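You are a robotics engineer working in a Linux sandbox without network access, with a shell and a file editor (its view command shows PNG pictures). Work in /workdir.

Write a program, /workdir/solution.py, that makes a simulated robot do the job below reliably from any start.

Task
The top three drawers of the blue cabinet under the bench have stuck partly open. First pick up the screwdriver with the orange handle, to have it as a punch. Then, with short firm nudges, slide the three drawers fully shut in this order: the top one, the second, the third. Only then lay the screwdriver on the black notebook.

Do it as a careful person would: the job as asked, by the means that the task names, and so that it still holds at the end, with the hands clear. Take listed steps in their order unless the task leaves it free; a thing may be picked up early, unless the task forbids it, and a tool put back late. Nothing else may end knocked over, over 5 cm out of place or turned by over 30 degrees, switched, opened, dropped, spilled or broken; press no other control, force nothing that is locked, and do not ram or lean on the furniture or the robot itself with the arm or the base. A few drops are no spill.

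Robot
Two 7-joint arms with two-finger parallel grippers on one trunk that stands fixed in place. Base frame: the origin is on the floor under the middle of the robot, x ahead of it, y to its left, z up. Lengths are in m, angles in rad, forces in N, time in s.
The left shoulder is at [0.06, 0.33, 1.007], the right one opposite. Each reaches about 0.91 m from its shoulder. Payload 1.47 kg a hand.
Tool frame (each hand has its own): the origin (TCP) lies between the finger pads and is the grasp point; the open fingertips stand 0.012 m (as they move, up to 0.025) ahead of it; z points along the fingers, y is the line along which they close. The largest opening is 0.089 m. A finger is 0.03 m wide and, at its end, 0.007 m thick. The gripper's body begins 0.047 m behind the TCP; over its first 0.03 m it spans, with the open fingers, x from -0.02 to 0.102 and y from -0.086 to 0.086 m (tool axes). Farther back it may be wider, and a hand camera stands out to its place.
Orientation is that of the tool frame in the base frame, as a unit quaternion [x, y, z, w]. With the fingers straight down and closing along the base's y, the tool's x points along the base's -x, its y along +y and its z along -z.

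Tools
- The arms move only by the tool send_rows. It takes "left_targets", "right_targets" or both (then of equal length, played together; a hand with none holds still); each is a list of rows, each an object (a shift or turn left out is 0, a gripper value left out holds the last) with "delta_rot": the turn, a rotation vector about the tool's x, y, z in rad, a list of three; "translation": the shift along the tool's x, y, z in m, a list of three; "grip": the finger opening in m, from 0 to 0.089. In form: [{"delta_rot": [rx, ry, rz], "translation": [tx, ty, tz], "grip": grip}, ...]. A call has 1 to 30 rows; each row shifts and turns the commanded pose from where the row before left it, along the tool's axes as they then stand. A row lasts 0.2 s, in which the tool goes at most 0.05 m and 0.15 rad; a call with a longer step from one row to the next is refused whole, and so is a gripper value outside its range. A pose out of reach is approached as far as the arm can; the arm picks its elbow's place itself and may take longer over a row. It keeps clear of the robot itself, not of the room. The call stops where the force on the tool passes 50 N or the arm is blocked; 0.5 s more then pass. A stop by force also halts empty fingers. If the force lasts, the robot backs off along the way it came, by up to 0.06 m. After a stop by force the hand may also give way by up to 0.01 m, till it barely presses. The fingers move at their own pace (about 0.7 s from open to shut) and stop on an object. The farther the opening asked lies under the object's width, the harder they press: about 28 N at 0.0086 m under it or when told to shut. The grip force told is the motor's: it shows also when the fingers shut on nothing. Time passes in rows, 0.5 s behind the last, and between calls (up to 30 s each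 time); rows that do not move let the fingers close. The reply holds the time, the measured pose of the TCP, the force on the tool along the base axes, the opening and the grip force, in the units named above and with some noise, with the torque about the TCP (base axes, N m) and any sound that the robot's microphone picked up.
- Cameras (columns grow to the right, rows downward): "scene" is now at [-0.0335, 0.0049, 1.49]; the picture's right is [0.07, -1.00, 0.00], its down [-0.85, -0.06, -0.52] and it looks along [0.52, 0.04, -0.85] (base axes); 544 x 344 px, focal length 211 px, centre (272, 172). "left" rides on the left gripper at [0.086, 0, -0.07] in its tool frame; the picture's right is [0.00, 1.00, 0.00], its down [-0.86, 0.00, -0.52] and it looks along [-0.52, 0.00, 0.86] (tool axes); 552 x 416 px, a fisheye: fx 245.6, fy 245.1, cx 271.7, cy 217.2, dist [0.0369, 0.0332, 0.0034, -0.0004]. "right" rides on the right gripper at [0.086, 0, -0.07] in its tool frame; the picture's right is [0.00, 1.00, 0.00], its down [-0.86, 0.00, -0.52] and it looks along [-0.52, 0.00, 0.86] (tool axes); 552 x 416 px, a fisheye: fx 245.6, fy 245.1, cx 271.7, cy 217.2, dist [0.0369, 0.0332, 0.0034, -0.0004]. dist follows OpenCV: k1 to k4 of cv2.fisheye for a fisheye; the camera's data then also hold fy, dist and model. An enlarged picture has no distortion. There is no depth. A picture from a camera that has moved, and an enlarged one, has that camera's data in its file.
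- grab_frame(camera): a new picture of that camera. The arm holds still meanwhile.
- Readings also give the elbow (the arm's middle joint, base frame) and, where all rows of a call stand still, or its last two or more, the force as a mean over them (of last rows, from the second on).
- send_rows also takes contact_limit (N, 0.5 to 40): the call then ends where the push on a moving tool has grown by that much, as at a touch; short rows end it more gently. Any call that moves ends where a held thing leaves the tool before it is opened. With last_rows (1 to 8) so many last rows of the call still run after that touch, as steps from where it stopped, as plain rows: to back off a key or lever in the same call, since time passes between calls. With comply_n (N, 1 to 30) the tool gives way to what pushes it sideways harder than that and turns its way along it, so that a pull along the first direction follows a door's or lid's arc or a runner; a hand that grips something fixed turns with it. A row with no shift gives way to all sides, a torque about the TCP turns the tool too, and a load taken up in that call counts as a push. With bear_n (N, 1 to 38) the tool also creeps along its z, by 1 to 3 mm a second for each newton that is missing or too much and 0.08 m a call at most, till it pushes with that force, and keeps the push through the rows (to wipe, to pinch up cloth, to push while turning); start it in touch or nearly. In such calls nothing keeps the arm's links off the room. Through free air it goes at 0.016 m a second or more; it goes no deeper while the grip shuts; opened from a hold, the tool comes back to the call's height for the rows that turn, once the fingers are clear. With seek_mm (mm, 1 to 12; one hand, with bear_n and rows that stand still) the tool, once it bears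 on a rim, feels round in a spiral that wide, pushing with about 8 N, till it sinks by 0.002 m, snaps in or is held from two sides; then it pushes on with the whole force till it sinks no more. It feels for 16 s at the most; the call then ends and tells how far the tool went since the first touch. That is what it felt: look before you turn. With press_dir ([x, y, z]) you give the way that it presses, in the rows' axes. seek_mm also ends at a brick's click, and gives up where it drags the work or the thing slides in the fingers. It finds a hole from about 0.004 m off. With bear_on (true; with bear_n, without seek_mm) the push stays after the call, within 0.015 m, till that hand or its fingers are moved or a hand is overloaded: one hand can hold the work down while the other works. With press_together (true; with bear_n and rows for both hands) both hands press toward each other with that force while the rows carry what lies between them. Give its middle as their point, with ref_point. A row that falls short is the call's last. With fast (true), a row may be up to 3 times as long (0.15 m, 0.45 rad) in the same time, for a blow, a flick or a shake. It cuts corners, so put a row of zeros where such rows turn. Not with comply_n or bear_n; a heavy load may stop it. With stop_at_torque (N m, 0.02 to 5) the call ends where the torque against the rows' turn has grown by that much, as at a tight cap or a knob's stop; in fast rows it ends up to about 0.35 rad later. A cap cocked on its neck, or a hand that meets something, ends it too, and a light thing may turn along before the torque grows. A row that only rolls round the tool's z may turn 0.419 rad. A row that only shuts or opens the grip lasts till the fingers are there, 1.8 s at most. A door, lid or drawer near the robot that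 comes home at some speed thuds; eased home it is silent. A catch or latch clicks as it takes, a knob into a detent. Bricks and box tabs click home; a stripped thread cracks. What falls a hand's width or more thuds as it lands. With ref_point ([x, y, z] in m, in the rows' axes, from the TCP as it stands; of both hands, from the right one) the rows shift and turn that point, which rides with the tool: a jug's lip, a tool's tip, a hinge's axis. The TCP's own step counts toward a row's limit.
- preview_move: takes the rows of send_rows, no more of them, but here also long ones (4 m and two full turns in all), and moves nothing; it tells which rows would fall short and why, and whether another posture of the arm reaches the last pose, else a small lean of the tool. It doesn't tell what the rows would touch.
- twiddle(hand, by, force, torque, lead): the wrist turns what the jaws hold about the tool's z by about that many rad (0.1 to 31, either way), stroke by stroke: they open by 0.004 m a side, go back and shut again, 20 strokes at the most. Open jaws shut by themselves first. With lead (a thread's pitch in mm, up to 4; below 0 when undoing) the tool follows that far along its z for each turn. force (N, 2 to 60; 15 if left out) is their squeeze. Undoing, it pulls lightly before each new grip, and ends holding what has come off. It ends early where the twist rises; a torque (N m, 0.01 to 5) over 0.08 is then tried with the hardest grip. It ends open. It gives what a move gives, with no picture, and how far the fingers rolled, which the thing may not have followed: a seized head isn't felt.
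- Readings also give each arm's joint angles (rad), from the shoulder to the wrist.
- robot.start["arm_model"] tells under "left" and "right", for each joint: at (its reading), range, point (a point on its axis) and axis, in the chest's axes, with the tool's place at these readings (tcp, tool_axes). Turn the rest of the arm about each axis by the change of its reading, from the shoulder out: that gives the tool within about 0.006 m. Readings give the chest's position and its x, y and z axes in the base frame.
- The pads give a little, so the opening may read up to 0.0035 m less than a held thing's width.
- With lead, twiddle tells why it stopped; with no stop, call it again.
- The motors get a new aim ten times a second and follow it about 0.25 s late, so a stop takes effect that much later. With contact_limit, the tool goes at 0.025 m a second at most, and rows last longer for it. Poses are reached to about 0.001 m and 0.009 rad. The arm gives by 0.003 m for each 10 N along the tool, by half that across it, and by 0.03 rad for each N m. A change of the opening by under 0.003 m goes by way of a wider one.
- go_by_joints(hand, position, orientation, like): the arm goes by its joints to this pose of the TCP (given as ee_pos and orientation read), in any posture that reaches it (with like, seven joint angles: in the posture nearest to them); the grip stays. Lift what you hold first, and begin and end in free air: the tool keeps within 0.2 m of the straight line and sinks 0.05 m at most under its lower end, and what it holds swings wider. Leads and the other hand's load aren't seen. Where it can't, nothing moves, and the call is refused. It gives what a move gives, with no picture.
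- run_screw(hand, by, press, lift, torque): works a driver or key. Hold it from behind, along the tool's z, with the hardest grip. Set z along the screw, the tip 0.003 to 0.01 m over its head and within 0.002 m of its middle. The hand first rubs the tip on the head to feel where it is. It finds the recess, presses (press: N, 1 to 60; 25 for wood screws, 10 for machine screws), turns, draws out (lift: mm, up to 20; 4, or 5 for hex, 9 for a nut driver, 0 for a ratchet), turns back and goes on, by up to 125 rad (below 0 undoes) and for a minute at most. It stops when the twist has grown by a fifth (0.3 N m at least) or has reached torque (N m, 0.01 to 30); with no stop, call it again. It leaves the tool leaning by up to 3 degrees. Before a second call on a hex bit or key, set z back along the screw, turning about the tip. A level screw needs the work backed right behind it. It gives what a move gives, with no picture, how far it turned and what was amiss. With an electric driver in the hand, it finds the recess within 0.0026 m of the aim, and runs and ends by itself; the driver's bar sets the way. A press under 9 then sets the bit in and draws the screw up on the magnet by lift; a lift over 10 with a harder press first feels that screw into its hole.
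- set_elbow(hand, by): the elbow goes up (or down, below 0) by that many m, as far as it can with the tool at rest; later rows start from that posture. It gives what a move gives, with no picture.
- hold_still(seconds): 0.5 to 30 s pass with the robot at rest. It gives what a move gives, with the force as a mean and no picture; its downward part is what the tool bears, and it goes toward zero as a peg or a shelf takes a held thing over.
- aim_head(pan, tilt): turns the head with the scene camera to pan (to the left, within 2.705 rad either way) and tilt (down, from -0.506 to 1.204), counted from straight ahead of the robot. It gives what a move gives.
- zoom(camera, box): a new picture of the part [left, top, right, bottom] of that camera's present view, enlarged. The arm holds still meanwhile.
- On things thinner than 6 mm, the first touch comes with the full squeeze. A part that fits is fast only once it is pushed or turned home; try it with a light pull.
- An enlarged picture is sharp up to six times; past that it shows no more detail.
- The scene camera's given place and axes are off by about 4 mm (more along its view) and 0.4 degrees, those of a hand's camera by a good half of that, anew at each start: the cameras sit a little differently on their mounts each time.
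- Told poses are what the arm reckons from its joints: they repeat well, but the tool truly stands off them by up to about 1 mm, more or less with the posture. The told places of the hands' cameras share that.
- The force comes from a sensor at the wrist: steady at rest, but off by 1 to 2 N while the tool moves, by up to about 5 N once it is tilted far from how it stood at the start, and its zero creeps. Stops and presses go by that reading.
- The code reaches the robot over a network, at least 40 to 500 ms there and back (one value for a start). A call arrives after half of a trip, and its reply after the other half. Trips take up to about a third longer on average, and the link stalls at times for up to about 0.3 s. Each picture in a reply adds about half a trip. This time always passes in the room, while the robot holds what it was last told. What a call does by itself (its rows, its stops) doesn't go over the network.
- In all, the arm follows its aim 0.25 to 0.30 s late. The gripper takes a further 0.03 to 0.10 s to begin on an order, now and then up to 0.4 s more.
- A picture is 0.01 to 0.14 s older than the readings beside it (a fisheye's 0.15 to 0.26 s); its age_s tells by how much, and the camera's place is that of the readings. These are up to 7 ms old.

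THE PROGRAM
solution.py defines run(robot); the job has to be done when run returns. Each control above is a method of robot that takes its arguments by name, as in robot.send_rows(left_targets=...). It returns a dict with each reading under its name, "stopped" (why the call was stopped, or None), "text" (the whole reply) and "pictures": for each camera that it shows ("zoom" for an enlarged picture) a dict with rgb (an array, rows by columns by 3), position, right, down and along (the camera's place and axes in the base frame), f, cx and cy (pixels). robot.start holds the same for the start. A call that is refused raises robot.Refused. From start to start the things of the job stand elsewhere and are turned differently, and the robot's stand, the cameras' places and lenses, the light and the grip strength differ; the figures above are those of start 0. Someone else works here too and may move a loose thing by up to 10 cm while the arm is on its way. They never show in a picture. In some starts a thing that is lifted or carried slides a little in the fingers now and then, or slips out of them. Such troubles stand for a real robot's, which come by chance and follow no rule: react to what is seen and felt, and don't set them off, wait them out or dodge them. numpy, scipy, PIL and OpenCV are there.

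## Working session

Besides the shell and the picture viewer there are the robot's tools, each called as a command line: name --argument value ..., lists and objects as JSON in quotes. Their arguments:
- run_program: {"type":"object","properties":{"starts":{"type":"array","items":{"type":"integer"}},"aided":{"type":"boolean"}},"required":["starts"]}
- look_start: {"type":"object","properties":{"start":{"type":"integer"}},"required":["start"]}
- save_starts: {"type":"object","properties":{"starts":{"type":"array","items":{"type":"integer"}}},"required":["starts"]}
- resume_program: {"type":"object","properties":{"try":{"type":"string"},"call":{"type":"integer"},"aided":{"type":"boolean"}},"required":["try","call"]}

Start 0 reads:
clock: 0.0
left_ee_pos: [0.3637, 0.1461, 1.2147]
left_orientation: [-0.001, 1.0, 0.0, 0.0]
left_contact_force: [0.0, 0.0, 0.0]
left_torque: [0.0, 0.0, 0.0]
left_finger_gap: 0.0888
left_grasp_force: 0.0
left_joint angles: [0.902, -0.305, -0.264, 1.614, -0.082, 1.822, -2.51]
left_elbow: [0.0461, 0.37, 1.3019]
right_ee_pos: [0.3662, -0.138, 1.2131]
right_orientation: [-0.001, 1.0, 0.001, 0.001]
right_contact_force: [0.0, 0.0, 0.0]
right_torque: [0.0, 0.0, 0.0]
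right_finger_gap: 0.0888
right_grasp_force: 0.1
right_joint angles: [1.066, -0.305, -0.377, 1.606, -0.113, 1.817, -2.466]
right_elbow: [0.0571, -0.3762, 1.3012]
chest position: [-0.0001, 0.0001, 1.0069]
chest axes: [[1.0, 0.0004, 0.0], [-0.0004, 1.0, 0.0], [0.0, 0.0, 1.0]]
head pan, tilt: [0.072, 1.025]
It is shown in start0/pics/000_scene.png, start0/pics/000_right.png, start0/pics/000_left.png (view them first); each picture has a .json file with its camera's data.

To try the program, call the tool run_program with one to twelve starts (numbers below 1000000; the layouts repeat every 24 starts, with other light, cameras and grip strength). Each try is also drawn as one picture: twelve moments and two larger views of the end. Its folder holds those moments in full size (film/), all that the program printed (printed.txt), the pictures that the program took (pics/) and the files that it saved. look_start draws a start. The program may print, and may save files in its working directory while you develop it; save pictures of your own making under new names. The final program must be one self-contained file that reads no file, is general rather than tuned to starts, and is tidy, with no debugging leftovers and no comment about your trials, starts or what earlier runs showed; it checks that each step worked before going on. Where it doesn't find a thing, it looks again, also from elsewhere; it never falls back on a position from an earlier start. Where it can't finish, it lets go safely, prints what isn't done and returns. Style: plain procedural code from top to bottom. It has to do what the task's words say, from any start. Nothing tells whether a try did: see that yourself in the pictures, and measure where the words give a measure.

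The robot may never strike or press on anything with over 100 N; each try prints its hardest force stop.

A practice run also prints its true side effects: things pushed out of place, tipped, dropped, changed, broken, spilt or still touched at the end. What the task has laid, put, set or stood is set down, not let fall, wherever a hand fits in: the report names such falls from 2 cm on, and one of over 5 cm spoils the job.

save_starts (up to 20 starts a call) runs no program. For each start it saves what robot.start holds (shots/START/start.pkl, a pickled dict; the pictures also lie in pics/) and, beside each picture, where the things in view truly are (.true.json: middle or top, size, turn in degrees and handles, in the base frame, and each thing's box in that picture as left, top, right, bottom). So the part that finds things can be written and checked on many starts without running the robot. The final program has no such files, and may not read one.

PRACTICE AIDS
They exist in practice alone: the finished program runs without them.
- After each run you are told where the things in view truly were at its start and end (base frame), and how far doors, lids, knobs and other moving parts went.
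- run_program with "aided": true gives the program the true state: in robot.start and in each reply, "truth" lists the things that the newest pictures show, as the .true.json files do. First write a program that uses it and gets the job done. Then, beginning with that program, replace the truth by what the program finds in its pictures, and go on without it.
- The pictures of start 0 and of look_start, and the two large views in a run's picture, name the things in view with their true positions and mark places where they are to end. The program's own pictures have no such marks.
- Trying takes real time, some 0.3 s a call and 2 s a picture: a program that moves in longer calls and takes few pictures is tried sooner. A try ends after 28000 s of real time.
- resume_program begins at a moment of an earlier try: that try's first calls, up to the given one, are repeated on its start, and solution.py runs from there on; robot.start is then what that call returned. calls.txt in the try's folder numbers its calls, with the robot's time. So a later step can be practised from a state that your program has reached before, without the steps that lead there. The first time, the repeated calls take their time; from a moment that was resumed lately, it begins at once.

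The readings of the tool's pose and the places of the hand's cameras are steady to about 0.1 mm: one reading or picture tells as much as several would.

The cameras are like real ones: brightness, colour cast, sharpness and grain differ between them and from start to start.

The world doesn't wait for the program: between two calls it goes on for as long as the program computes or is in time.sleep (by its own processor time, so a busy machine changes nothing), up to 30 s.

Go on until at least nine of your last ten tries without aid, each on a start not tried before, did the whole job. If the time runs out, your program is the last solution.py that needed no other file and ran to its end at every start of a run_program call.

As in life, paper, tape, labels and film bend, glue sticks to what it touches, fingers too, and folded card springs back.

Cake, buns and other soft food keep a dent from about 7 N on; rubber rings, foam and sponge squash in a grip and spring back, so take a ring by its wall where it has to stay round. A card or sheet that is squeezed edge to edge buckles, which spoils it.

```bash
cd /workdir; ls -laR . | head -60; cat start0/pics/*.json; nproc; free -g; python3 -c "import numpy, scipy, cv2, PIL, sys; print(sys.version, numpy.__version__, scipy.__version__, cv2.__version__)"
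```

```text
.:
total 16
drwxr-xr-x  4 agent agent 4096 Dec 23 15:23 .
drwxr-xr-x 22 root  root  4096 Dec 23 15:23 ..
drwxr-xr-x  2 agent agent 4096 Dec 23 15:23 pics
drwxr-xr-x  3 agent agent 4096 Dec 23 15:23 start0

./pics:
total 8
drwxr-xr-x 2 agent agent 4096 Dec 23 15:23 .
drwxr-xr-x 4 agent agent 4096 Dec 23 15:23 ..

./start0:
total 12
drwxr-xr-x 3 agent agent 4096 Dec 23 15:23 .
drwxr-xr-x 4 agent agent 4096 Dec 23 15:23 ..
drwxr-xr-x 2 agent agent 4096 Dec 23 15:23 pics

./start0/pics:
total 872
drwxr-xr-x 2 agent agent   4096 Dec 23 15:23 .
drwxr-xr-x 3 agent agent   4096 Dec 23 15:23 ..
-rw-r--r-- 1 agent agent    272 Jan  1  1970 000_left.json
-rw-r--r-- 1 agent agent 289451 Jan  1  1970 000_left.png
-rw-r--r-- 1 agent agent    269 Jan  1  1970 000_right.json
-rw-r--r-- 1 agent agent 295872 Jan  1  1970 000_right.png
-rw-r--r-- 1 agent agent    197 Jan  1  1970 000_scene.json
-rw-r--r-- 1 agent agent 282361 Jan  1  1970 000_scene.png
{"position": [0.2775, 0.1452, 1.2855], "right": [-0.0035, 1.0, -0.0002], "down": [0.8554, 0.0031, 0.5179], "along": [0.5179, 0.0016, -0.8554], "f": 245.6, "cx": 271.7, "cy": 217.2, "fy": 245.1, "dist": [0.0369, 0.0332, 0.0034, -0.0004], "model": "fisheye", "age_s": 0.213}{"position": [0.28, -0.1373, 1.2824], "right": [-0.0028, 1.0, 0.0008], "down": [0.8551, 0.002, 0.5186], "along": [0.5186, 0.0021, -0.8551], "f": 245.6, "cx": 271.7, "cy": 217.2, "fy": 245.1, "dist": [0.0369, 0.0332, 0.0034, -0.0004], "model": "fisheye", "age_s": 0.168}{"position": [-0.0335, 0.0049, 1.49], "right": [0.0724, -0.9974, 0.0], "down": [-0.8526, -0.0619, -0.5189], "along": [0.5175, 0.0376, -0.8549], "f": 210.9, "cx": 272.0, "cy": 172.0, "age_s": 0.033}2
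               total        used        free      shared  buff/cache   available
Mem:               3           0           3           0           0           3
Swap:              0           0           0
3.13.15 (main, Aug  5 2026, 12:25:43) [GCC 15.3.0] 2.3.5 1.16.1 4.12.0
```

View /workdir/start0/pics/000_scene.png

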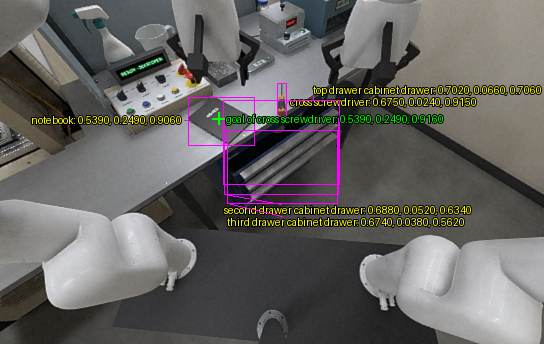

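View /workdir/start0/pics/000_right.png

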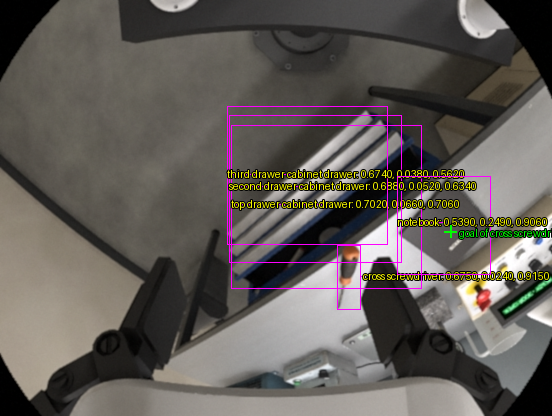

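View /workdir/start0/pics/000_left.png

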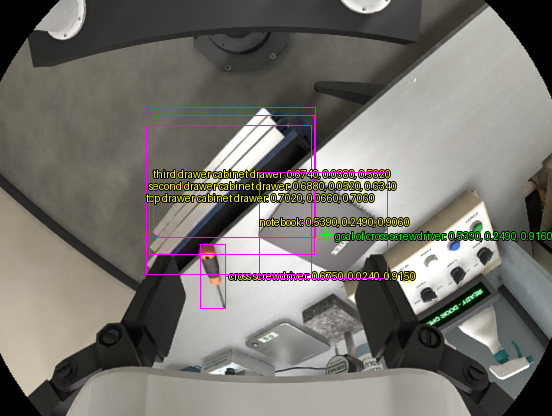

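save_starts --starts '[0,1,2,3,4,5,6,7,8,9,10,11]'

```text
shots/0: start.pkl, pics/000_scene.true.json, pics/000_right.true.json, pics/000_left.true.json
shots/1: start.pkl, pics/000_scene.true.json, pics/000_right.true.json, pics/000_left.true.json
shots/2: start.pkl, pics/000_scene.true.json, pics/000_right.true.json, pics/000_left.true.json
shots/3: start.pkl, pics/000_scene.true.json, pics/000_right.true.json, pics/000_left.true.json
shots/4: start.pkl, pics/000_scene.true.json, pics/000_right.true.json, pics/000_left.true.json
shots/5: start.pkl, pics/000_scene.true.json, pics/000_right.true.json, pics/000_left.true.json
shots/6: start.pkl, pics/000_scene.true.json, pics/000_right.true.json, pics/000_left.true.json
shots/7: start.pkl, pics/000_scene.true.json, pics/000_right.true.json, pics/000_left.true.json
shots/8: start.pkl, pics/000_scene.true.json, pics/000_right.true.json, pics/000_left.true.json
shots/9: start.pkl, pics/000_scene.true.json, pics/000_right.true.json, pics/000_left.true.json
shots/10: start.pkl, pics/000_scene.true.json, pics/000_right.true.json, pics/000_left.true.json
shots/11: start.pkl, pics/000_scene.true.json, pics/000_right.true.json, pics/000_left.true.json
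```

look_start --start 1

```text
clock: 0.0
left_ee_pos: [0.3466, 0.1819, 1.2089]
left_orientation: [0.001, 1.0, -0.001, 0.0]
left_contact_force: [0.0, 0.0, 0.0]
left_torque: [0.0, 0.0, 0.0]
left_finger_gap: 0.0887
left_grasp_force: 0.1
left_joint angles: [1.171, -0.473, -0.443, 1.723, -0.204, 1.845, -2.428]
left_elbow: [0.0451, 0.423, 1.289]
right_ee_pos: [0.3641, -0.5904, 1.1158]
right_orientation: [0.0, 1.0, 0.001, 0.0]
right_contact_force: [0.0, 0.0, 0.0]
right_torque: [0.0, 0.0, 0.0]
right_finger_gap: 0.0887
right_grasp_force: 0.0
right_joint angles: [-0.698, -0.25, -0.009, 1.876, -0.002, 1.517, 2.436]
right_elbow: [0.043, -0.3169, 1.3041]
chest position: [-0.0, -0.0, 1.0072]
chest axes: [[1.0, -0.0002, 0.0], [0.0002, 1.0, 0.0], [0.0, 0.0, 1.0]]
pictures: runs/002_start1/pics/000_scene.png, runs/002_start1/pics/000_right.png, runs/002_start1/pics/000_left.png
```

save_starts --starts '[12,13,14,15,16,17,18,19,20,21,22,23]'

```text
shots/12: start.pkl, pics/000_scene.true.json, pics/000_right.true.json, pics/000_left.true.json
shots/13: start.pkl, pics/000_scene.true.json, pics/000_right.true.json, pics/000_left.true.json
shots/14: start.pkl, pics/000_scene.true.json, pics/000_right.true.json, pics/000_left.true.json
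shots/15: start.pkl, pics/000_scene.true.json, pics/000_right.true.json, pics/000_left.true.json
shots/16: start.pkl, pics/000_scene.true.json, pics/000_right.true.json, pics/000_left.true.json
shots/17: start.pkl, pics/000_scene.true.json, pics/000_right.true.json, pics/000_left.true.json
shots/18: start.pkl, pics/000_scene.true.json, pics/000_right.true.json, pics/000_left.true.json
shots/19: start.pkl, pics/000_scene.true.json, pics/000_right.true.json, pics/000_left.true.json
shots/20: start.pkl, pics/000_scene.true.json, pics/000_right.true.json, pics/000_left.true.json
shots/21: start.pkl, pics/000_scene.true.json, pics/000_right.true.json, pics/000_left.true.json
shots/22: start.pkl, pics/000_scene.true.json, pics/000_right.true.json, pics/000_left.true.json
shots/23: start.pkl, pics/000_scene.true.json, pics/000_right.true.json, pics/000_left.true.json
```

```bash
cd /workdir; ls shots/0 shots/0/pics; cat shots/0/pics/000_scene.true.json; echo; python3 -c "
import pickle
d=pickle.load(open('shots/0/start.pkl','rb'))
for k,v in d.items():
    if k=='pictures':
        for c,p in v.items(): print(c,{a:(b if a!='rgb' else b.shape) for a,b in p.items()})
    else: print(k,':',v)
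"
```

```text
shots/0:
pics
start.pkl

shots/0/pics:
000_left.json
000_left.png
000_left.true.json
000_right.json
000_right.png
000_right.true.json
000_scene.json
000_scene.png
000_scene.true.json
{"time_s": 0.0, "things": [{"name": "cross screwdriver", "centre": [0.675, 0.024, 0.915], "size": [0.204, 0.034, 0.031], "yaw": 3.0, "tilt": 0, "foot_top_z": [0.9, 0.931], "handles": [[0.619, 0.02, 0.915]], "box": [277, 83, 286, 116]}, {"name": "top drawer cabinet drawer", "centre": [0.702, 0.066, 0.706], "handles": [[0.582, -0.054, 0.732]], "moves": "slides", "axis": [-0.71, -0.71, 0.0], "now": 0.08, "shut_open": [0.0, 0.375], "box": [223, 100, 339, 184]}, {"name": "second drawer cabinet drawer", "centre": [0.688, 0.052, 0.634], "handles": [[0.568, -0.068, 0.66]], "moves": "slides", "axis": [-0.71, -0.71, 0.0], "now": 0.1, "shut_open": [0.0, 0.375], "box": [224, 118, 338, 194]}, {"name": "third drawer cabinet drawer", "centre": [0.674, 0.038, 0.562], "handles": [[0.554, -0.083, 0.588]], "moves": "slides", "axis": [-0.71, -0.71, 0.0], "now": 0.12, "shut_open": [0.0, 0.375], "box": [227, 130, 337, 203]}, {"name": "notebook", "centre": [0.539, 0.249, 0.906], "size": [0.155, 0.21, 0.013], "yaw": -31.0, "tilt": 0, "foot_top_z": [0.9, 0.913], "box": [188, 97, 254, 145]}]}
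stopped : None
text : clock: 0.0
left_ee_pos: [0.3637, 0.1461, 1.2147]
left_orientation: [-0.001, 1.0, 0.0, 0.0]
left_contact_force: [0.0, 0.0, 0.0]
left_torque: [0.0, 0.0, 0.0]
left_finger_gap: 0.0888
left_grasp_force: 0.0
left_joint angles: [0.902, -0.305, -0.264, 1.614, -0.082, 1.822, -2.51]
left_elbow: [0.0461, 0.37, 1.3019]
right_ee_pos: [0.3662, -0.138, 1.2131]
right_orientation: [-0.001, 1.0, 0.001, 0.001]
right_contact_force: [0.0, 0.0, 0.0]
right_torque: [0.0, 0.0, 0.0]
right_finger_gap: 0.0888
right_grasp_force: 0.1
right_joint angles: [1.066, -0.305, -0.377, 1.606, -0.113, 1.817, -2.466]
right_elbow: [0.0571, -0.3762, 1.3012]
chest position: [-0.0001, 0.0001, 1.0069]
chest axes: [[1.0, 0.0004, 0.0], [-0.0004, 1.0, 0.0], [0.0, 0.0, 1.0]]
head pan, tilt: [0.072, 1.025]
clock : 0.0
left_ee_pos : [0.3637, 0.1461, 1.2147]
left_orientation : [-0.001, 1.0, 0.0, 0.0]
left_contact_force : [0.0, 0.0, 0.0]
left_torque : [0.0, 0.0, 0.0]
left_finger_gap : 0.0888
left_grasp_force : 0.0
left_joint angles : [0.902, -0.305, -0.264, 1.614, -0.082, 1.822, -2.51]
left_elbow : [0.0461, 0.37, 1.3019]
right_ee_pos : [0.3662, -0.138, 1.2131]
right_orientation : [-0.001, 1.0, 0.001, 0.001]
right_contact_force : [0.0, 0.0, 0.0]
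right_torque : [0.0, 0.0, 0.0]
right_finger_gap : 0.0888
right_grasp_force : 0.1
right_joint angles : [1.066, -0.305, -0.377, 1.606, -0.113, 1.817, -2.466]
right_elbow : [0.0571, -0.3762, 1.3012]
chest position : [-0.0001, 0.0001, 1.0069]
chest axes : [[1.0, 0.0004, 0.0], [-0.0004, 1.0, 0.0], [0.0, 0.0, 1.0]]
head pan, tilt : [0.072, 1.025]
scene {'position': array([-0.0335,  0.0049,  1.49  ]), 'right': array([ 0.0724, -0.9974,  0.    ]), 'down': array([-0.8526, -0.0619, -0.5189]), 'along': array([ 0.5175,  0.0376, -0.8549]), 'f': 210.9, 'cx': 272.0, 'cy': 172.0, 'age_s': 0.033, 'rgb': (344, 544, 3)}
right {'position': array([ 0.28  , -0.1373,  1.2824]), 'right': array([-2.8e-03,  1.0e+00,  8.0e-04]), 'down': array([0.8551, 0.002 , 0.5186]), 'along': array([ 0.5186,  0.0021, -0.8551]), 'f': 245.6, 'cx': 271.7, 'cy': 217.2, 'fy': 245.1, 'dist': array([ 0.0369,  0.0332,  0.0034, -0.0004]), 'model': 'fisheye', 'age_s': 0.168, 'rgb': (416, 552, 3)}
left {'position': array([0.2775, 0.1452, 1.2855]), 'right': array([-3.5e-03,  1.0e+00, -2.0e-04]), 'down': array([0.8554, 0.0031, 0.5179]), 'along': array([ 0.5179,  0.0016, -0.8554]), 'f': 245.6, 'cx': 271.7, 'cy': 217.2, 'fy': 245.1, 'dist': array([ 0.0369,  0.0332,  0.0034, -0.0004]), 'model': 'fisheye', 'age_s': 0.213, 'rgb': (416, 552, 3)}
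arm_model : {'left': {'at': [0.90321, -0.30543, -0.26407, 1.61426, -0.08168, 1.82195, -2.50926], 'range': [[-3.05433, 3.05433], [-2.02458, 2.05949], [-3.05433, 3.05433], [-0.05236, 3.15905], [-3.05433, 3.05433], [-1.65806, 3.10669], [-3.05433, 3.05433]], 'point': [[0.06, 0.33, 0.0], [0.06, 0.33, 0.0], [0.0055, 0.3992, 0.2794], [0.0461, 0.3697, 0.2947], [0.3023, 0.1905, 0.4546], [0.3023, 0.1905, 0.4546], [0.3637, 0.1458, 0.3576]], 'axis': [[0.0, 0.0, -1.0], [0.7853, 0.6192, 0.0], [0.1861, -0.2361, -0.9537], [0.6039, 0.7932, -0.0785], [-0.7824, 0.571, -0.2486], [0.5894, 0.8078, 0.0005], [-0.0003, -0.0004, 1.0]], 'slides': [False, False, False, False, False, False, False], 'tcp': [0.3638, 0.1458, 0.2078], 'tool_axes': [[-1.0, -0.0021, -0.0003], [-0.0021, 1.0, 0.0004], [0.0003, 0.0004, -1.0]]}, 'right': {'at': [1.06605, -0.30491, -0.37647, 1.60588, -0.11397, 1.81724, -2.46563], 'range': [[-3.05433, 3.05433], [-2.02458, 2.05949], [-3.05433, 3.05433], [-0.05236, 3.15905], [-3.05433, 3.05433], [-1.65806, 3.10669], [-3.05433, 3.05433]], 'point': [[0.06, -0.33, 0.0], [0.06, -0.33, 0.0], [0.0175, -0.407, 0.2795], [0.0569, -0.3756, 0.2941], [0.3064, -0.1862, 0.4529], [0.3064, -0.1862, 0.4529], [0.3658, -0.1385, 0.356]], 'axis': [[0.0, 0.0, 1.0], [-0.8753, 0.4836, 0.0], [-0.1452, -0.2628, 0.9539], [-0.6444, 0.7567, 0.1104], [0.7555, 0.6075, 0.2455], [-0.6267, 0.7793, 0.0002], [0.0011, 0.0012, -1.0]], 'slides': [False, False, False, False, False, False, False], 'tcp': [0.3659, -0.1383, 0.2062], 'tool_axes': [[-1.0, -0.0014, -0.0011], [-0.0014, 1.0, 0.0012], [0.0011, 0.0012, -1.0]]}}
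```

```bash
cd /workdir; cat > summ.py <<'E'
import pickle,json,numpy as np
from PIL import Image, ImageDraw
for s in range(24):
    d=pickle.load(open(f'shots/{s}/start.pkl','rb'))
    th={}
    for c in ('scene','left','right'):
        try:
            for t in json.load(open(f'shots/{s}/pics/000_{c}.true.json'))['things']: th[t['name']]=t
        except Exception as e: print(e)
    print(s,'L',d['left_ee_pos'],'R',d['right_ee_pos'],'head',d.get('head pan, tilt'), 'chest',d['chest position'])
    for n,t in th.items():
        if 'drawer' in n: print('    ',n[:6],t['centre'],t['handles'],t['axis'],t['now'])
        else: print('    ',n,t['centre'],t['size'],t['yaw'],t['foot_top_z'],t.get('handles'))
for k in range(2):
    W=Image.new('RGB',(544*3,344*4))
    for i in range(12):
        s=k*12+i
        d=pickle.load(open(f'shots/{s}/start.pkl','rb'))
        im=Image.fromarray(d['pictures']['scene']['rgb']); ImageDraw.Draw(im).text((5,5),str(s),fill='yellow')
        W.paste(im,(544*(i%3),344*(i//3)))
    W.save(f'sheet{k}.png')
E
python3 summ.py
```

```text
0 L [0.3637, 0.1461, 1.2147] R [0.3662, -0.138, 1.2131] head [0.072, 1.025] chest [-0.0001, 0.0001, 1.0069]
     cross screwdriver [0.675, 0.024, 0.915] [0.204, 0.034, 0.031] 3.0 [0.9, 0.931] [[0.619, 0.02, 0.915]]
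     top dr [0.702, 0.066, 0.706] [[0.582, -0.054, 0.732]] [-0.71, -0.71, 0.0] 0.08
     second [0.688, 0.052, 0.634] [[0.568, -0.068, 0.66]] [-0.71, -0.71, 0.0] 0.1
     third  [0.674, 0.038, 0.562] [[0.554, -0.083, 0.588]] [-0.71, -0.71, 0.0] 0.12
     notebook [0.539, 0.249, 0.906] [0.155, 0.21, 0.013] -31.0 [0.9, 0.913] None
1 L [0.3466, 0.1819, 1.2089] R [0.3641, -0.5904, 1.1158] head None chest [-0.0, -0.0, 1.0072]
     cross screwdriver [0.7, -0.204, 0.915] [0.204, 0.034, 0.031] -68.0 [0.9, 0.931] [[0.678, -0.152, 0.915]]
     top dr [0.693, 0.0, 0.706] [[0.523, 0.0, 0.732]] [-1.0, 0.0, 0.0] 0.08
     second [0.673, 0.0, 0.634] [[0.503, 0.0, 0.66]] [-1.0, 0.0, 0.0] 0.1
     third  [0.653, 0.0, 0.562] [[0.483, 0.0, 0.588]] [-1.0, 0.0, 0.0] 0.12
     notebook [0.658, 0.394, 0.906] [0.155, 0.21, 0.013] -11.0 [0.9, 0.913] None
2 L [0.3907, 0.0264, 1.0868] R [0.3004, -0.251, 1.1814] head None chest [0.0001, -0.0001, 1.0069]
     cross screwdriver [0.714, -0.084, 0.915] [0.204, 0.034, 0.031] -82.0 [0.9, 0.931] [[0.706, -0.028, 0.915]]
     top dr [0.593, -0.2, 0.706] [[0.423, -0.2, 0.732]] [-1.0, 0.0, 0.0] 0.08
     second [0.573, -0.2, 0.634] [[0.403, -0.2, 0.66]] [-1.0, 0.0, 0.0] 0.1
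     third  [0.553, -0.2, 0.562] [[0.383, -0.2, 0.588]] [-1.0, 0.0, 0.0] 0.12
     notebook [0.611, 0.171, 0.906] [0.155, 0.21, 0.013] 165.0 [0.9, 0.913] NoneTraceback (most recent call last):
  File "/workdir/summ.py", line 13, in <module>
    else: print('    ',n,t['centre'],t['size'],t['yaw'],t['foot_top_z'],t.get('handles'))
                                     ~^^^^^^^^
KeyError: 'size'
```

View /workdir/sheet0.png

```text
The path /workdir/sheet0.png does not exist. Please provide a valid path.
```

View /workdir/sheet1.png

```text
The path /workdir/sheet1.png does not exist. Please provide a valid path.
```

```bash
cd /workdir; sed -i "s/else: print('    ',n,t\['centre'\].*/else: print('    ',n,t['centre'],t.get('size'),t.get('yaw'),t.get('foot_top_z'),t.get('handles'),'' if 'size' in t else t)/" summ.py; python3 summ.py
```

```text
0 L [0.3637, 0.1461, 1.2147] R [0.3662, -0.138, 1.2131] head [0.072, 1.025] chest [-0.0001, 0.0001, 1.0069]
     cross screwdriver [0.675, 0.024, 0.915] [0.204, 0.034, 0.031] 3.0 [0.9, 0.931] [[0.619, 0.02, 0.915]] 
     top dr [0.702, 0.066, 0.706] [[0.582, -0.054, 0.732]] [-0.71, -0.71, 0.0] 0.08
     second [0.688, 0.052, 0.634] [[0.568, -0.068, 0.66]] [-0.71, -0.71, 0.0] 0.1
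     third  [0.674, 0.038, 0.562] [[0.554, -0.083, 0.588]] [-0.71, -0.71, 0.0] 0.12
     notebook [0.539, 0.249, 0.906] [0.155, 0.21, 0.013] -31.0 [0.9, 0.913] None 
1 L [0.3466, 0.1819, 1.2089] R [0.3641, -0.5904, 1.1158] head None chest [-0.0, -0.0, 1.0072]
     cross screwdriver [0.7, -0.204, 0.915] [0.204, 0.034, 0.031] -68.0 [0.9, 0.931] [[0.678, -0.152, 0.915]] 
     top dr [0.693, 0.0, 0.706] [[0.523, 0.0, 0.732]] [-1.0, 0.0, 0.0] 0.08
     second [0.673, 0.0, 0.634] [[0.503, 0.0, 0.66]] [-1.0, 0.0, 0.0] 0.1
     third  [0.653, 0.0, 0.562] [[0.483, 0.0, 0.588]] [-1.0, 0.0, 0.0] 0.12
     notebook [0.658, 0.394, 0.906] [0.155, 0.21, 0.013] -11.0 [0.9, 0.913] None 
2 L [0.3907, 0.0264, 1.0868] R [0.3004, -0.251, 1.1814] head None chest [0.0001, -0.0001, 1.0069]
     cross screwdriver [0.714, -0.084, 0.915] [0.204, 0.034, 0.031] -82.0 [0.9, 0.931] [[0.706, -0.028, 0.915]] 
     top dr [0.593, -0.2, 0.706] [[0.423, -0.2, 0.732]] [-1.0, 0.0, 0.0] 0.08
     second [0.573, -0.2, 0.634] [[0.403, -0.2, 0.66]] [-1.0, 0.0, 0.0] 0.1
     third  [0.553, -0.2, 0.562] [[0.383, -0.2, 0.588]] [-1.0, 0.0, 0.0] 0.12
     notebook [0.611, 0.171, 0.906] [0.155, 0.21, 0.013] 165.0 [0.9, 0.913] None 
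     emergency stop [0.8, 0.034, 0.984] None None None [[0.8, 0.034, 0.988]] {'name': 'emergency stop', 'centre': [0.8, 0.034, 0.984], 'handles': [[0.8, 0.034, 0.988]], 'moves': 'slides', 'axis': [0.0, 0.0, -1.0], 'now': 0.0, 'shut_open': [0.0, 0.008], 'box': [376, 355, 386, 365]}
     reset button [0.795, 0.114, 0.962] None None None [[0.795, 0.114, 0.969]] {'name': 'reset button', 'centre': [0.795, 0.114, 0.962], 'handles': [[0.795, 0.114, 0.969]], 'moves': 'slides', 'axis': [0.0, 0.0, -1.0], 'now': -0.0, 'shut_open': [0.0, 0.004]}
     park button [0.795, 0.172, 0.962] None None None [[0.795, 0.172, 0.969]] {'name': 'park button', 'centre': [0.795, 0.172, 0.962], 'handles': [[0.795, 0.172, 0.969]], 'moves': 'slides', 'axis': [0.0, 0.0, -1.0], 'now': -0.0, 'shut_open': [0.0, 0.004]}
     gauge plunger [0.821, -0.105, 1.088] None None None [[0.821, -0.105, 1.127]] {'name': 'gauge plunger', 'centre': [0.821, -0.105, 1.088], 'handles': [[0.821, -0.105, 1.127]], 'moves': 'slides', 'axis': [0.0, 0.0, 1.0], 'now': -0.0, 'shut_open': [0.0, 0.025], 'box': [323, 350, 336, 377]}
3 L [0.3781, 0.1039, 1.1982] R [0.3562, -0.1626, 1.1513] head None chest [-0.0, -0.0, 1.007]
     cross screwdriver [0.771, -0.066, 0.915] [0.204, 0.034, 0.031] -124.0 [0.9, 0.931] [[0.802, -0.019, 0.915]] 
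     top dr [0.743, -0.05, 0.706] [[0.573, -0.05, 0.732]] [-1.0, 0.0, 0.0] 0.08
     second [0.723, -0.05, 0.634] [[0.553, -0.05, 0.66]] [-1.0, 0.0, 0.0] 0.1
     third  [0.703, -0.05, 0.562] [[0.533, -0.05, 0.588]] [-1.0, 0.0, 0.0] 0.12
     notebook [0.74, 0.175, 0.906] [0.155, 0.21, 0.013] 169.0 [0.9, 0.913] None 
4 L [0.3812, 0.0904, 1.2149] R [0.3357, -0.2016, 1.197] head None chest [-0.0001, -0.0, 1.0069]
     cross screwdriver [0.558, -0.235, 0.915] [0.204, 0.034, 0.031] 146.0 [0.9, 0.931] [[0.605, -0.267, 0.915]] 
     top dr [0.593, -0.1, 0.706] [[0.423, -0.1, 0.732]] [-1.0, 0.0, 0.0] 0.08
     second [0.573, -0.1, 0.634] [[0.403, -0.1, 0.66]] [-1.0, 0.0, 0.0] 0.1
     third  [0.553, -0.1, 0.562] [[0.383, -0.1, 0.588]] [-1.0, 0.0, 0.0] 0.12
     notebook [0.6, 0.159, 0.906] [0.155, 0.21, 0.013] -174.0 [0.9, 0.913] None 
5 L [0.3872, 0.0575, 1.2134] R [0.3926, -0.3855, 1.1182] head None chest [-0.0, -0.0001, 1.007]
     cross screwdriver [0.605, -0.225, 0.915] [0.204, 0.034, 0.031] -80.0 [0.9, 0.931] [[0.595, -0.169, 0.915]] 
     top dr [0.593, -0.2, 0.706] [[0.423, -0.2, 0.732]] [-1.0, 0.0, 0.0] 0.08
     second [0.573, -0.2, 0.634] [[0.403, -0.2, 0.66]] [-1.0, 0.0, 0.0] 0.1
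     third  [0.553, -0.2, 0.562] [[0.383, -0.2, 0.588]] [-1.0, 0.0, 0.0] 0.12
     notebook [0.6, 0.167, 0.906] [0.155, 0.21, 0.013] 30.0 [0.9, 0.913] None 
     bath timer dial [0.792, -0.465, 0.97] None None None [[0.792, -0.465, 0.978]] {'name': 'bath timer dial', 'centre': [0.792, -0.465, 0.97], 'handles': [[0.792, -0.465, 0.978]], 'moves': 'turns', 'axis': [0.0, 0.0, -1.0], 'pivot': [0.792, -0.465, 0.958], 'now': 0.0, 'shut_open': [0.0, 90.0], 'box': [224, 359, 240, 377]}
     parts scale tare button [0.779, -0.34, 0.919] None None None [[0.779, -0.34, 0.921]] {'name': 'parts scale tare button', 'centre': [0.779, -0.34, 0.919], 'handles': [[0.779, -0.34, 0.921]], 'moves': 'slides', 'axis': [0.0, 0.0, -1.0], 'now': -0.0, 'shut_open': [0.0, 0.002], 'box': [290, 341, 298, 346]}
6 L [0.3824, 0.0831, 1.2063] R [0.3444, -0.186, 1.118] head None chest [-0.0, -0.0002, 1.0071]
     cross screwdriver [0.777, -0.067, 0.915] [0.204, 0.034, 0.031] 180.0 [0.9, 0.931] [[0.833, -0.068, 0.915]] 
     top dr [0.793, -0.2, 0.706] [[0.623, -0.2, 0.732]] [-1.0, 0.0, 0.0] 0.08
     second [0.773, -0.2, 0.634] [[0.603, -0.2, 0.66]] [-1.0, 0.0, 0.0] 0.1
     third  [0.753, -0.2, 0.562] [[0.583, -0.2, 0.588]] [-1.0, 0.0, 0.0] 0.12
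     notebook [0.745, 0.21, 0.906] [0.155, 0.21, 0.013] 176.0 [0.9, 0.913] None 
7 L [0.3195, 0.0259, 1.1528] R [0.3801, -0.4007, 1.128] head None chest [-0.0001, 0.0001, 1.007]
     cross screwdriver [0.482, -0.07, 0.915] [0.204, 0.034, 0.031] 148.0 [0.9, 0.931] [[0.53, -0.1, 0.915]] 
     top dr [0.493, -0.2, 0.706] [[0.323, -0.2, 0.732]] [-1.0, 0.0, 0.0] 0.08
     second [0.473, -0.2, 0.634] [[0.303, -0.2, 0.66]] [-1.0, 0.0, 0.0] 0.1
     third  [0.453, -0.2, 0.562] [[0.283, -0.2, 0.588]] [-1.0, 0.0, 0.0] 0.12
     notebook [0.554, 0.161, 0.906] [0.155, 0.21, 0.013] 6.0 [0.9, 0.913] None 
     bath timer dial [0.692, -0.465, 0.97] None None None [[0.692, -0.465, 0.978]] {'name': 'bath timer dial', 'centre': [0.692, -0.465, 0.97], 'handles': [[0.692, -0.465, 0.978]], 'moves': 'turns', 'axis': [0.0, 0.0, -1.0], 'pivot': [0.692, -0.465, 0.958], 'now': 0.0, 'shut_open': [0.0, 90.0], 'box': [227, 333, 245, 354]}
     parts scale tare button [0.679, -0.34, 0.919] None None None [[0.679, -0.34, 0.921]] {'name': 'parts scale tare button', 'centre': [0.679, -0.34, 0.919], 'handles': [[0.679, -0.34, 0.921]], 'moves': 'slides', 'axis': [0.0, 0.0, -1.0], 'now': -0.0, 'shut_open': [0.0, 0.002], 'box': [300, 312, 310, 319]}
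     bath start button [0.692, -0.57, 0.965] None None None [[0.692, -0.57, 0.971]] {'name': 'bath start button', 'centre': [0.692, -0.57, 0.965], 'handles': [[0.692, -0.57, 0.971]], 'moves': 'slides', 'axis': [0.0, 0.0, -1.0], 'now': -0.0, 'shut_open': [0.0, 0.004], 'box': [177, 332, 187, 342]}
     emergency stop [0.7, 0.034, 0.984] None None None [[0.7, 0.034, 0.988]] {'name': 'emergency stop', 'centre': [0.7, 0.034, 0.984], 'handles': [[0.7, 0.034, 0.988]], 'moves': 'slides', 'axis': [0.0, 0.0, -1.0], 'now': 0.0, 'shut_open': [0.0, 0.008], 'box': [464, 312, 489, 339]}
     gauge plunger [0.721, -0.105, 1.088] None None None [[0.721, -0.105, 1.127]] {'name': 'gauge plunger', 'centre': [0.721, -0.105, 1.088], 'handles': [[0.721, -0.105, 1.127]], 'moves': 'slides', 'axis': [0.0, 0.0, 1.0], 'now': -0.0, 'shut_open': [0.0, 0.025]}
     reset button [0.695, 0.114, 0.962] None None None [[0.695, 0.114, 0.969]] {'name': 'reset button', 'centre': [0.695, 0.114, 0.962], 'handles': [[0.695, 0.114, 0.969]], 'moves': 'slides', 'axis': [0.0, 0.0, -1.0], 'now': -0.0, 'shut_open': [0.0, 0.004], 'box': [493, 310, 503, 319]}
     bath lid [0.785, -0.515, 1.042] [0.172, 0.126, 0.033] -90.0 [1.026, 1.059] [[0.785, -0.515, 1.054]] 
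     ultrasonic bath [0.759, -0.515, 0.965] [0.18, 0.187, 0.13] -90.0 [0.9, 1.03] None 
     park button [0.695, 0.172, 0.962] None None None [[0.695, 0.172, 0.969]] {'name': 'park button', 'centre': [0.695, 0.172, 0.962], 'handles': [[0.695, 0.172, 0.969]], 'moves': 'slides', 'axis': [0.0, 0.0, -1.0], 'now': -0.0, 'shut_open': [0.0, 0.004], 'box': [510, 306, 519, 315]}
8 L [0.3783, 0.1007, 1.1643] R [0.3534, -0.1681, 1.1627] head None chest [-0.0, -0.0, 1.0069]
     cross screwdriver [0.564, -0.057, 0.915] [0.204, 0.034, 0.031] 132.0 [0.9, 0.931] [[0.602, -0.099, 0.915]] 
     top dr [0.593, -0.1, 0.706] [[0.423, -0.1, 0.732]] [-1.0, 0.0, 0.0] 0.08
     second [0.573, -0.1, 0.634] [[0.403, -0.1, 0.66]] [-1.0, 0.0, 0.0] 0.1
     third  [0.553, -0.1, 0.562] [[0.383, -0.1, 0.588]] [-1.0, 0.0, 0.0] 0.12
     notebook [0.571, 0.329, 0.906] [0.155, 0.21, 0.013] -35.0 [0.9, 0.913] None 
9 L [0.3778, 0.1033, 1.19] R [0.3313, -0.2087, 1.151] head None chest [0.0001, 0.0001, 1.007]
     cross screwdriver [0.621, -0.011, 0.915] [0.204, 0.034, 0.031] -30.0 [0.9, 0.931] [[0.572, 0.017, 0.915]] 
     top dr [0.593, -0.1, 0.706] [[0.423, -0.1, 0.732]] [-1.0, 0.0, 0.0] 0.08
     second [0.573, -0.1, 0.634] [[0.403, -0.1, 0.66]] [-1.0, 0.0, 0.0] 0.1
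     third  [0.553, -0.1, 0.562] [[0.383, -0.1, 0.588]] [-1.0, 0.0, 0.0] 0.12
     notebook [0.56, 0.195, 0.906] [0.155, 0.21, 0.013] -176.0 [0.9, 0.913] None 
10 L [0.3881, 0.0532, 1.0864] R [0.362, -0.2878, 1.1429] head None chest [-0.0002, 0.0, 1.0071]
     cross screwdriver [0.636, -0.279, 0.915] [0.204, 0.034, 0.031] 74.0 [0.9, 0.931] [[0.62, -0.333, 0.915]] 
     top dr [0.593, -0.15, 0.706] [[0.423, -0.15, 0.732]] [-1.0, 0.0, 0.0] 0.08
     second [0.573, -0.15, 0.634] [[0.403, -0.15, 0.66]] [-1.0, 0.0, 0.0] 0.1
     third  [0.553, -0.15, 0.562] [[0.383, -0.15, 0.588]] [-1.0, 0.0, 0.0] 0.12
     notebook [0.617, 0.172, 0.906] [0.155, 0.21, 0.013] 119.0 [0.9, 0.913] None 
     emergency stop [0.8, 0.084, 0.984] None None None [[0.8, 0.084, 0.988]] {'name': 'emergency stop', 'centre': [0.8, 0.084, 0.984], 'handles': [[0.8, 0.084, 0.988]], 'moves': 'slides', 'axis': [0.0, 0.0, -1.0], 'now': 0.0, 'shut_open': [0.0, 0.008]}
     reset button [0.795, 0.164, 0.962] None None None [[0.795, 0.164, 0.969]] {'name': 'reset button', 'centre': [0.795, 0.164, 0.962], 'handles': [[0.795, 0.164, 0.969]], 'moves': 'slides', 'axis': [0.0, 0.0, -1.0], 'now': -0.0, 'shut_open': [0.0, 0.004], 'box': [448, 337, 458, 345]}
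     gauge plunger [0.821, -0.055, 1.088] None None None [[0.821, -0.055, 1.127]] {'name': 'gauge plunger', 'centre': [0.821, -0.055, 1.088], 'handles': [[0.821, -0.055, 1.127]], 'moves': 'slides', 'axis': [0.0, 0.0, 1.0], 'now': -0.0, 'shut_open': [0.0, 0.025], 'box': [363, 348, 381, 377]}
11 L [0.3809, 0.0911, 1.1961] R [0.3734, -0.2737, 1.1241] head None chest [-0.0001, 0.0, 1.007]
     cross screwdriver [0.62, -0.1, 0.915] [0.204, 0.034, 0.031] 29.0 [0.9, 0.931] [[0.571, -0.127, 0.915]] 
     top dr [0.593, -0.2, 0.706] [[0.423, -0.2, 0.732]] [-1.0, 0.0, 0.0] 0.08
     second [0.573, -0.2, 0.634] [[0.403, -0.2, 0.66]] [-1.0, 0.0, 0.0] 0.1
     third  [0.553, -0.2, 0.562] [[0.383, -0.2, 0.588]] [-1.0, 0.0, 0.0] 0.12
     notebook [0.621, 0.25, 0.906] [0.155, 0.21, 0.013] -82.0 [0.9, 0.913] None 
12 L [0.3187, 0.0301, 1.1379] R [0.3047, -0.2462, 1.1899] head None chest [-0.0001, 0.0001, 1.0069]
     cross screwdriver [0.581, -0.298, 0.915] [0.204, 0.034, 0.031] -173.0 [0.9, 0.931] [[0.637, -0.291, 0.915]] 
     top dr [0.593, -0.15, 0.706] [[0.423, -0.15, 0.732]] [-1.0, 0.0, 0.0] 0.08
     second [0.573, -0.15, 0.634] [[0.403, -0.15, 0.66]] [-1.0, 0.0, 0.0] 0.1
     third  [0.553, -0.15, 0.562] [[0.383, -0.15, 0.588]] [-1.0, 0.0, 0.0] 0.12
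     notebook [0.571, 0.101, 0.906] [0.155, 0.21, 0.013] 135.0 [0.9, 0.913] None 
13 L [0.3748, 0.1131, 1.1213] R [0.3609, -0.1506, 1.209] head [0.176, 0.801] chest [-0.0, -0.0002, 1.0071]
     cross screwdriver [0.607, 0.021, 0.915] [0.204, 0.034, 0.031] -175.0 [0.9, 0.931] [[0.663, 0.026, 0.915]] 
     top dr [0.593, -0.05, 0.706] [[0.423, -0.05, 0.732]] [-1.0, 0.0, 0.0] 0.08
     second [0.573, -0.05, 0.634] [[0.403, -0.05, 0.66]] [-1.0, 0.0, 0.0] 0.1
     third  [0.553, -0.05, 0.562] [[0.383, -0.05, 0.588]] [-1.0, 0.0, 0.0] 0.12
     notebook [0.631, 0.24, 0.906] [0.155, 0.21, 0.013] 156.0 [0.9, 0.913] None 
14 L [0.3827, 0.0845, 1.1752] R [0.3242, -0.6315, 1.1265] head None chest [0.0002, 0.0001, 1.007]
     cross screwdriver [0.654, -0.251, 0.915] [0.204, 0.034, 0.031] 31.0 [0.9, 0.931] [[0.606, -0.281, 0.915]] 
     top dr [0.693, -0.1, 0.706] [[0.523, -0.1, 0.732]] [-1.0, 0.0, 0.0] 0.08
     second [0.673, -0.1, 0.634] [[0.503, -0.1, 0.66]] [-1.0, 0.0, 0.0] 0.1
     third  [0.653, -0.1, 0.562] [[0.483, -0.1, 0.588]] [-1.0, 0.0, 0.0] 0.12
     notebook [0.697, 0.385, 0.906] [0.155, 0.21, 0.013] 134.0 [0.9, 0.913] None 
15 L [0.3563, 0.1617, 1.1165] R [0.3336, -0.2044, 1.2008] head [-0.185, 1.042] chest [-0.0, -0.0, 1.007]
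     cross screwdriver [0.554, -0.117, 0.915] [0.204, 0.034, 0.031] 30.0 [0.9, 0.931] [[0.505, -0.145, 0.915]] 
     top dr [0.561, -0.136, 0.706] [[0.441, -0.016, 0.732]] [-0.71, 0.71, 0.0] 0.08
     second [0.547, -0.122, 0.634] [[0.426, -0.002, 0.66]] [-0.71, 0.71, 0.0] 0.1
     third  [0.532, -0.108, 0.562] [[0.412, 0.012, 0.588]] [-0.71, 0.71, 0.0] 0.12
     notebook [0.813, 0.064, 0.906] [0.155, 0.21, 0.013] 105.0 [0.9, 0.913] None 
     bath timer dial [0.514, -0.464, 0.97] None None None [[0.514, -0.464, 0.978]] {'name': 'bath timer dial', 'centre': [0.514, -0.464, 0.97], 'handles': [[0.514, -0.464, 0.978]], 'moves': 'turns', 'axis': [0.0, 0.0, -1.0], 'pivot': [0.514, -0.464, 0.958], 'now': 0.0, 'shut_open': [0.0, 90.0], 'box': [118, 248, 137, 272]}
     parts scale tare button [0.593, -0.367, 0.919] None None None [[0.593, -0.367, 0.921]] {'name': 'parts scale tare button', 'centre': [0.593, -0.367, 0.919], 'handles': [[0.593, -0.367, 0.921]], 'moves': 'slides', 'axis': [0.0, 0.0, -1.0], 'now': -0.0, 'shut_open': [0.0, 0.002], 'box': [187, 271, 196, 278]}
     bath start button [0.44, -0.539, 0.965] None None None [[0.44, -0.539, 0.971]] {'name': 'bath start button', 'centre': [0.44, -0.539, 0.965], 'handles': [[0.44, -0.539, 0.971]], 'moves': 'slides', 'axis': [0.0, 0.0, -1.0], 'now': -0.0, 'shut_open': [0.0, 0.004], 'box': [76, 216, 88, 228]}
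16 L [0.377, 0.1059, 1.1185] R [0.309, -0.6435, 1.1346] head None chest [-0.0001, -0.0001, 1.0069]
     cross screwdriver [0.585, -0.292, 0.915] [0.204, 0.034, 0.031] -111.0 [0.9, 0.931] [[0.605, -0.239, 0.915]] 
     top dr [0.593, -0.1, 0.706] [[0.423, -0.1, 0.732]] [-1.0, 0.0, 0.0] 0.08
     second [0.573, -0.1, 0.634] [[0.403, -0.1, 0.66]] [-1.0, 0.0, 0.0] 0.1
     third  [0.553, -0.1, 0.562] [[0.383, -0.1, 0.588]] [-1.0, 0.0, 0.0] 0.12
     notebook [0.599, 0.298, 0.906] [0.155, 0.21, 0.013] 70.0 [0.9, 0.913] None 
     emergency stop [0.8, 0.134, 0.984] None None None [[0.8, 0.134, 0.988]] {'name': 'emergency stop', 'centre': [0.8, 0.134, 0.984], 'handles': [[0.8, 0.134, 0.988]], 'moves': 'slides', 'axis': [0.0, 0.0, -1.0], 'now': 0.0, 'shut_open': [0.0, 0.008], 'box': [515, 329, 535, 350]}
17 L [0.3165, 0.0473, 1.1816] R [0.3051, -0.2457, 1.2037] head None chest [0.0001, -0.0, 1.007]
     cross screwdriver [0.598, -0.358, 0.915] [0.204, 0.034, 0.031] -153.0 [0.9, 0.931] [[0.648, -0.332, 0.915]] 
     top dr [0.593, -0.15, 0.706] [[0.423, -0.15, 0.732]] [-1.0, 0.0, 0.0] 0.08
     second [0.573, -0.15, 0.634] [[0.403, -0.15, 0.66]] [-1.0, 0.0, 0.0] 0.1
     third  [0.553, -0.15, 0.562] [[0.383, -0.15, 0.588]] [-1.0, 0.0, 0.0] 0.12
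     notebook [0.646, -0.097, 0.906] [0.155, 0.21, 0.013] 170.0 [0.9, 0.913] None 
18 L [0.3808, 0.0922, 1.1989] R [0.336, -0.2012, 1.1428] head None chest [0.0, 0.0001, 1.007]
     cross screwdriver [0.597, -0.175, 0.915] [0.204, 0.034, 0.031] -95.0 [0.9, 0.931] [[0.601, -0.119, 0.915]] 
     top dr [0.643, -0.15, 0.706] [[0.473, -0.15, 0.732]] [-1.0, 0.0, 0.0] 0.08
     second [0.623, -0.15, 0.634] [[0.453, -0.15, 0.66]] [-1.0, 0.0, 0.0] 0.1
     third  [0.603, -0.15, 0.562] [[0.433, -0.15, 0.588]] [-1.0, 0.0, 0.0] 0.12
     notebook [0.684, 0.222, 0.906] [0.155, 0.21, 0.013] 161.0 [0.9, 0.913] None 
19 L [0.3745, 0.1149, 1.1173] R [0.3531, -0.1707, 1.1853] head [-0.284, 0.981] chest [0.0002, -0.0, 1.0071]
     cross screwdriver [0.561, -0.152, 0.915] [0.204, 0.034, 0.031] 161.0 [0.9, 0.931] [[0.614, -0.17, 0.915]] 
     top dr [0.631, -0.136, 0.706] [[0.511, -0.016, 0.732]] [-0.71, 0.71, 0.0] 0.08
     second [0.617, -0.122, 0.634] [[0.497, -0.002, 0.66]] [-0.71, 0.71, 0.0] 0.1
     third  [0.603, -0.108, 0.562] [[0.483, 0.012, 0.588]] [-0.71, 0.71, 0.0] 0.12
     notebook [0.815, 0.026, 0.906] [0.155, 0.21, 0.013] 141.0 [0.9, 0.913] None 
     bath timer dial [0.585, -0.464, 0.97] None None None [[0.585, -0.464, 0.978]] {'name': 'bath timer dial', 'centre': [0.585, -0.464, 0.97], 'handles': [[0.585, -0.464, 0.978]], 'moves': 'turns', 'axis': [0.0, 0.0, -1.0], 'pivot': [0.585, -0.464, 0.958], 'now': 0.0, 'shut_open': [0.0, 90.0], 'box': [111, 270, 129, 293]}
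20 L [0.3809, 0.0915, 1.1339] R [0.3128, -0.6403, 1.164] head None chest [-0.0001, -0.0, 1.007]
     cross screwdriver [0.673, -0.321, 0.915] [0.204, 0.034, 0.031] 97.0 [0.9, 0.931] [[0.68, -0.377, 0.915]] 
     top dr [0.693, -0.1, 0.706] [[0.523, -0.1, 0.732]] [-1.0, 0.0, 0.0] 0.08
     second [0.673, -0.1, 0.634] [[0.503, -0.1, 0.66]] [-1.0, 0.0, 0.0] 0.1
     third  [0.653, -0.1, 0.562] [[0.483, -0.1, 0.588]] [-1.0, 0.0, 0.0] 0.12
     notebook [0.7, 0.29, 0.906] [0.155, 0.21, 0.013] 64.0 [0.9, 0.913] None 
21 L [0.3861, 0.0636, 1.1816] R [0.3443, -0.186, 1.186] head None chest [0.0001, 0.0002, 1.007]
     cross screwdriver [0.553, -0.133, 0.915] [0.204, 0.034, 0.031] -67.0 [0.9, 0.931] [[0.531, -0.081, 0.915]] 
     top dr [0.593, -0.1, 0.706] [[0.423, -0.1, 0.732]] [-1.0, 0.0, 0.0] 0.08
     second [0.573, -0.1, 0.634] [[0.403, -0.1, 0.66]] [-1.0, 0.0, 0.0] 0.1
     third  [0.553, -0.1, 0.562] [[0.383, -0.1, 0.588]] [-1.0, 0.0, 0.0] 0.12
     notebook [0.657, 0.128, 0.906] [0.155, 0.21, 0.013] 14.0 [0.9, 0.913] None 
     gauge plunger [0.821, -0.005, 1.088] None None None [[0.821, -0.005, 1.127]] {'name': 'gauge plunger', 'centre': [0.821, -0.005, 1.088], 'handles': [[0.821, -0.005, 1.127]], 'moves': 'slides', 'axis': [0.0, 0.0, 1.0], 'now': -0.0, 'shut_open': [0.0, 0.025], 'box': [337, 342, 351, 370]}
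22 L [0.3957, 0.4709, 1.1233] R [0.3442, -0.4047, 1.1814] head None chest [-0.0001, 0.0, 1.0072]
     cross screwdriver [0.74, 0.26, 0.915] [0.204, 0.034, 0.031] 133.0 [0.9, 0.931] [[0.779, 0.218, 0.915]] 
     top dr [0.525, 0.313, 0.706] [[0.405, 0.193, 0.732]] [-0.71, -0.71, 0.0] 0.08
     second [0.511, 0.299, 0.634] [[0.391, 0.179, 0.66]] [-0.71, -0.71, 0.0] 0.1
     third  [0.497, 0.285, 0.562] [[0.377, 0.165, 0.588]] [-0.71, -0.71, 0.0] 0.12
     notebook [0.438, 0.479, 0.906] [0.155, 0.21, 0.013] 65.0 [0.9, 0.913] None 
     emergency stop [0.506, 0.625, 0.984] None None None [[0.506, 0.625, 0.988]] {'name': 'emergency stop', 'centre': [0.506, 0.625, 0.984], 'handles': [[0.506, 0.625, 0.988]], 'moves': 'slides', 'axis': [0.0, 0.0, -1.0], 'now': 0.0, 'shut_open': [0.0, 0.008]}
     gauge plunger [0.619, 0.542, 1.088] None None None [[0.619, 0.542, 1.127]] {'name': 'gauge plunger', 'centre': [0.619, 0.542, 1.088], 'handles': [[0.619, 0.542, 1.127]], 'moves': 'slides', 'axis': [0.0, 0.0, 1.0], 'now': -0.0, 'shut_open': [0.0, 0.025], 'box': [573, 262, 579, 269]}
     reset button [0.446, 0.678, 0.962] None None None [[0.446, 0.678, 0.969]] {'name': 'reset button', 'centre': [0.446, 0.678, 0.962], 'handles': [[0.446, 0.678, 0.969]], 'moves': 'slides', 'axis': [0.0, 0.0, -1.0], 'now': -0.0, 'shut_open': [0.0, 0.004]}
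     park button [0.405, 0.719, 0.962] None None None [[0.405, 0.719, 0.969]] {'name': 'park button', 'centre': [0.405, 0.719, 0.962], 'handles': [[0.405, 0.719, 0.969]], 'moves': 'slides', 'axis': [0.0, 0.0, -1.0], 'now': -0.0, 'shut_open': [0.0, 0.004]}
     digital gauge [0.636, 0.559, 1.005] [0.1, 0.15, 0.21] -45.0 [0.9, 1.11] None 
     main switch [0.568, 0.687, 0.966] None None None [[0.568, 0.687, 0.975]] {'name': 'main switch', 'centre': [0.568, 0.687, 0.966], 'handles': [[0.568, 0.687, 0.975]], 'moves': 'turns', 'axis': [0.0, 0.0, -1.0], 'pivot': [0.568, 0.687, 0.955], 'now': 90.0, 'shut_open': [0.0, 90.0]}
     focus button [0.364, 0.76, 0.962] None None None [[0.364, 0.76, 0.969]] {'name': 'focus button', 'centre': [0.364, 0.76, 0.962], 'handles': [[0.364, 0.76, 0.969]], 'moves': 'slides', 'axis': [0.0, 0.0, -1.0], 'now': -0.0, 'shut_open': [0.0, 0.004]}
     text dial [0.503, 0.751, 0.967] None None None [[0.503, 0.751, 0.975]] {'name': 'text dial', 'centre': [0.503, 0.751, 0.967], 'handles': [[0.503, 0.751, 0.975]], 'moves': 'turns', 'axis': [0.0, 0.0, -1.0], 'pivot': [0.503, 0.751, 0.955], 'now': 0.0, 'shut_open': [0.0, 120.0]}
     start button [0.323, 0.801, 0.962] None None None [[0.323, 0.801, 0.969]] {'name': 'start button', 'centre': [0.323, 0.801, 0.962], 'handles': [[0.323, 0.801, 0.969]], 'moves': 'slides', 'axis': [0.0, 0.0, -1.0], 'now': -0.0, 'shut_open': [0.0, 0.004]}
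     lamp switch [0.445, 0.81, 0.967] None None None [[0.445, 0.81, 0.975]] {'name': 'lamp switch', 'centre': [0.445, 0.81, 0.967], 'handles': [[0.445, 0.81, 0.975]], 'moves': 'turns', 'axis': [0.0, 0.0, -1.0], 'pivot': [0.445, 0.81, 0.955], 'now': 90.0, 'shut_open': [0.0, 90.0]}
     laser switch [0.392, 0.862, 0.967] None None None [[0.392, 0.862, 0.975]] {'name': 'laser switch', 'centre': [0.392, 0.862, 0.967], 'handles': [[0.392, 0.862, 0.975]], 'moves': 'turns', 'axis': [0.0, 0.0, -1.0], 'pivot': [0.392, 0.862, 0.955], 'now': 90.0, 'shut_open': [0.0, 90.0]}
23 L [0.3817, 0.0876, 1.1325] R [0.3232, -0.22, 1.1763] head None chest [-0.0001, -0.0001, 1.0069]
     cross screwdriver [0.711, -0.126, 0.915] [0.204, 0.034, 0.031] 98.0 [0.9, 0.931] [[0.719, -0.182, 0.915]] 
     top dr [0.643, -0.1, 0.706] [[0.473, -0.1, 0.732]] [-1.0, 0.0, 0.0] 0.08
     second [0.623, -0.1, 0.634] [[0.453, -0.1, 0.66]] [-1.0, 0.0, 0.0] 0.1
     third  [0.603, -0.1, 0.562] [[0.433, -0.1, 0.588]] [-1.0, 0.0, 0.0] 0.12
     notebook [0.658, 0.104, 0.906] [0.155, 0.21, 0.013] -89.0 [0.9, 0.913] None 
```

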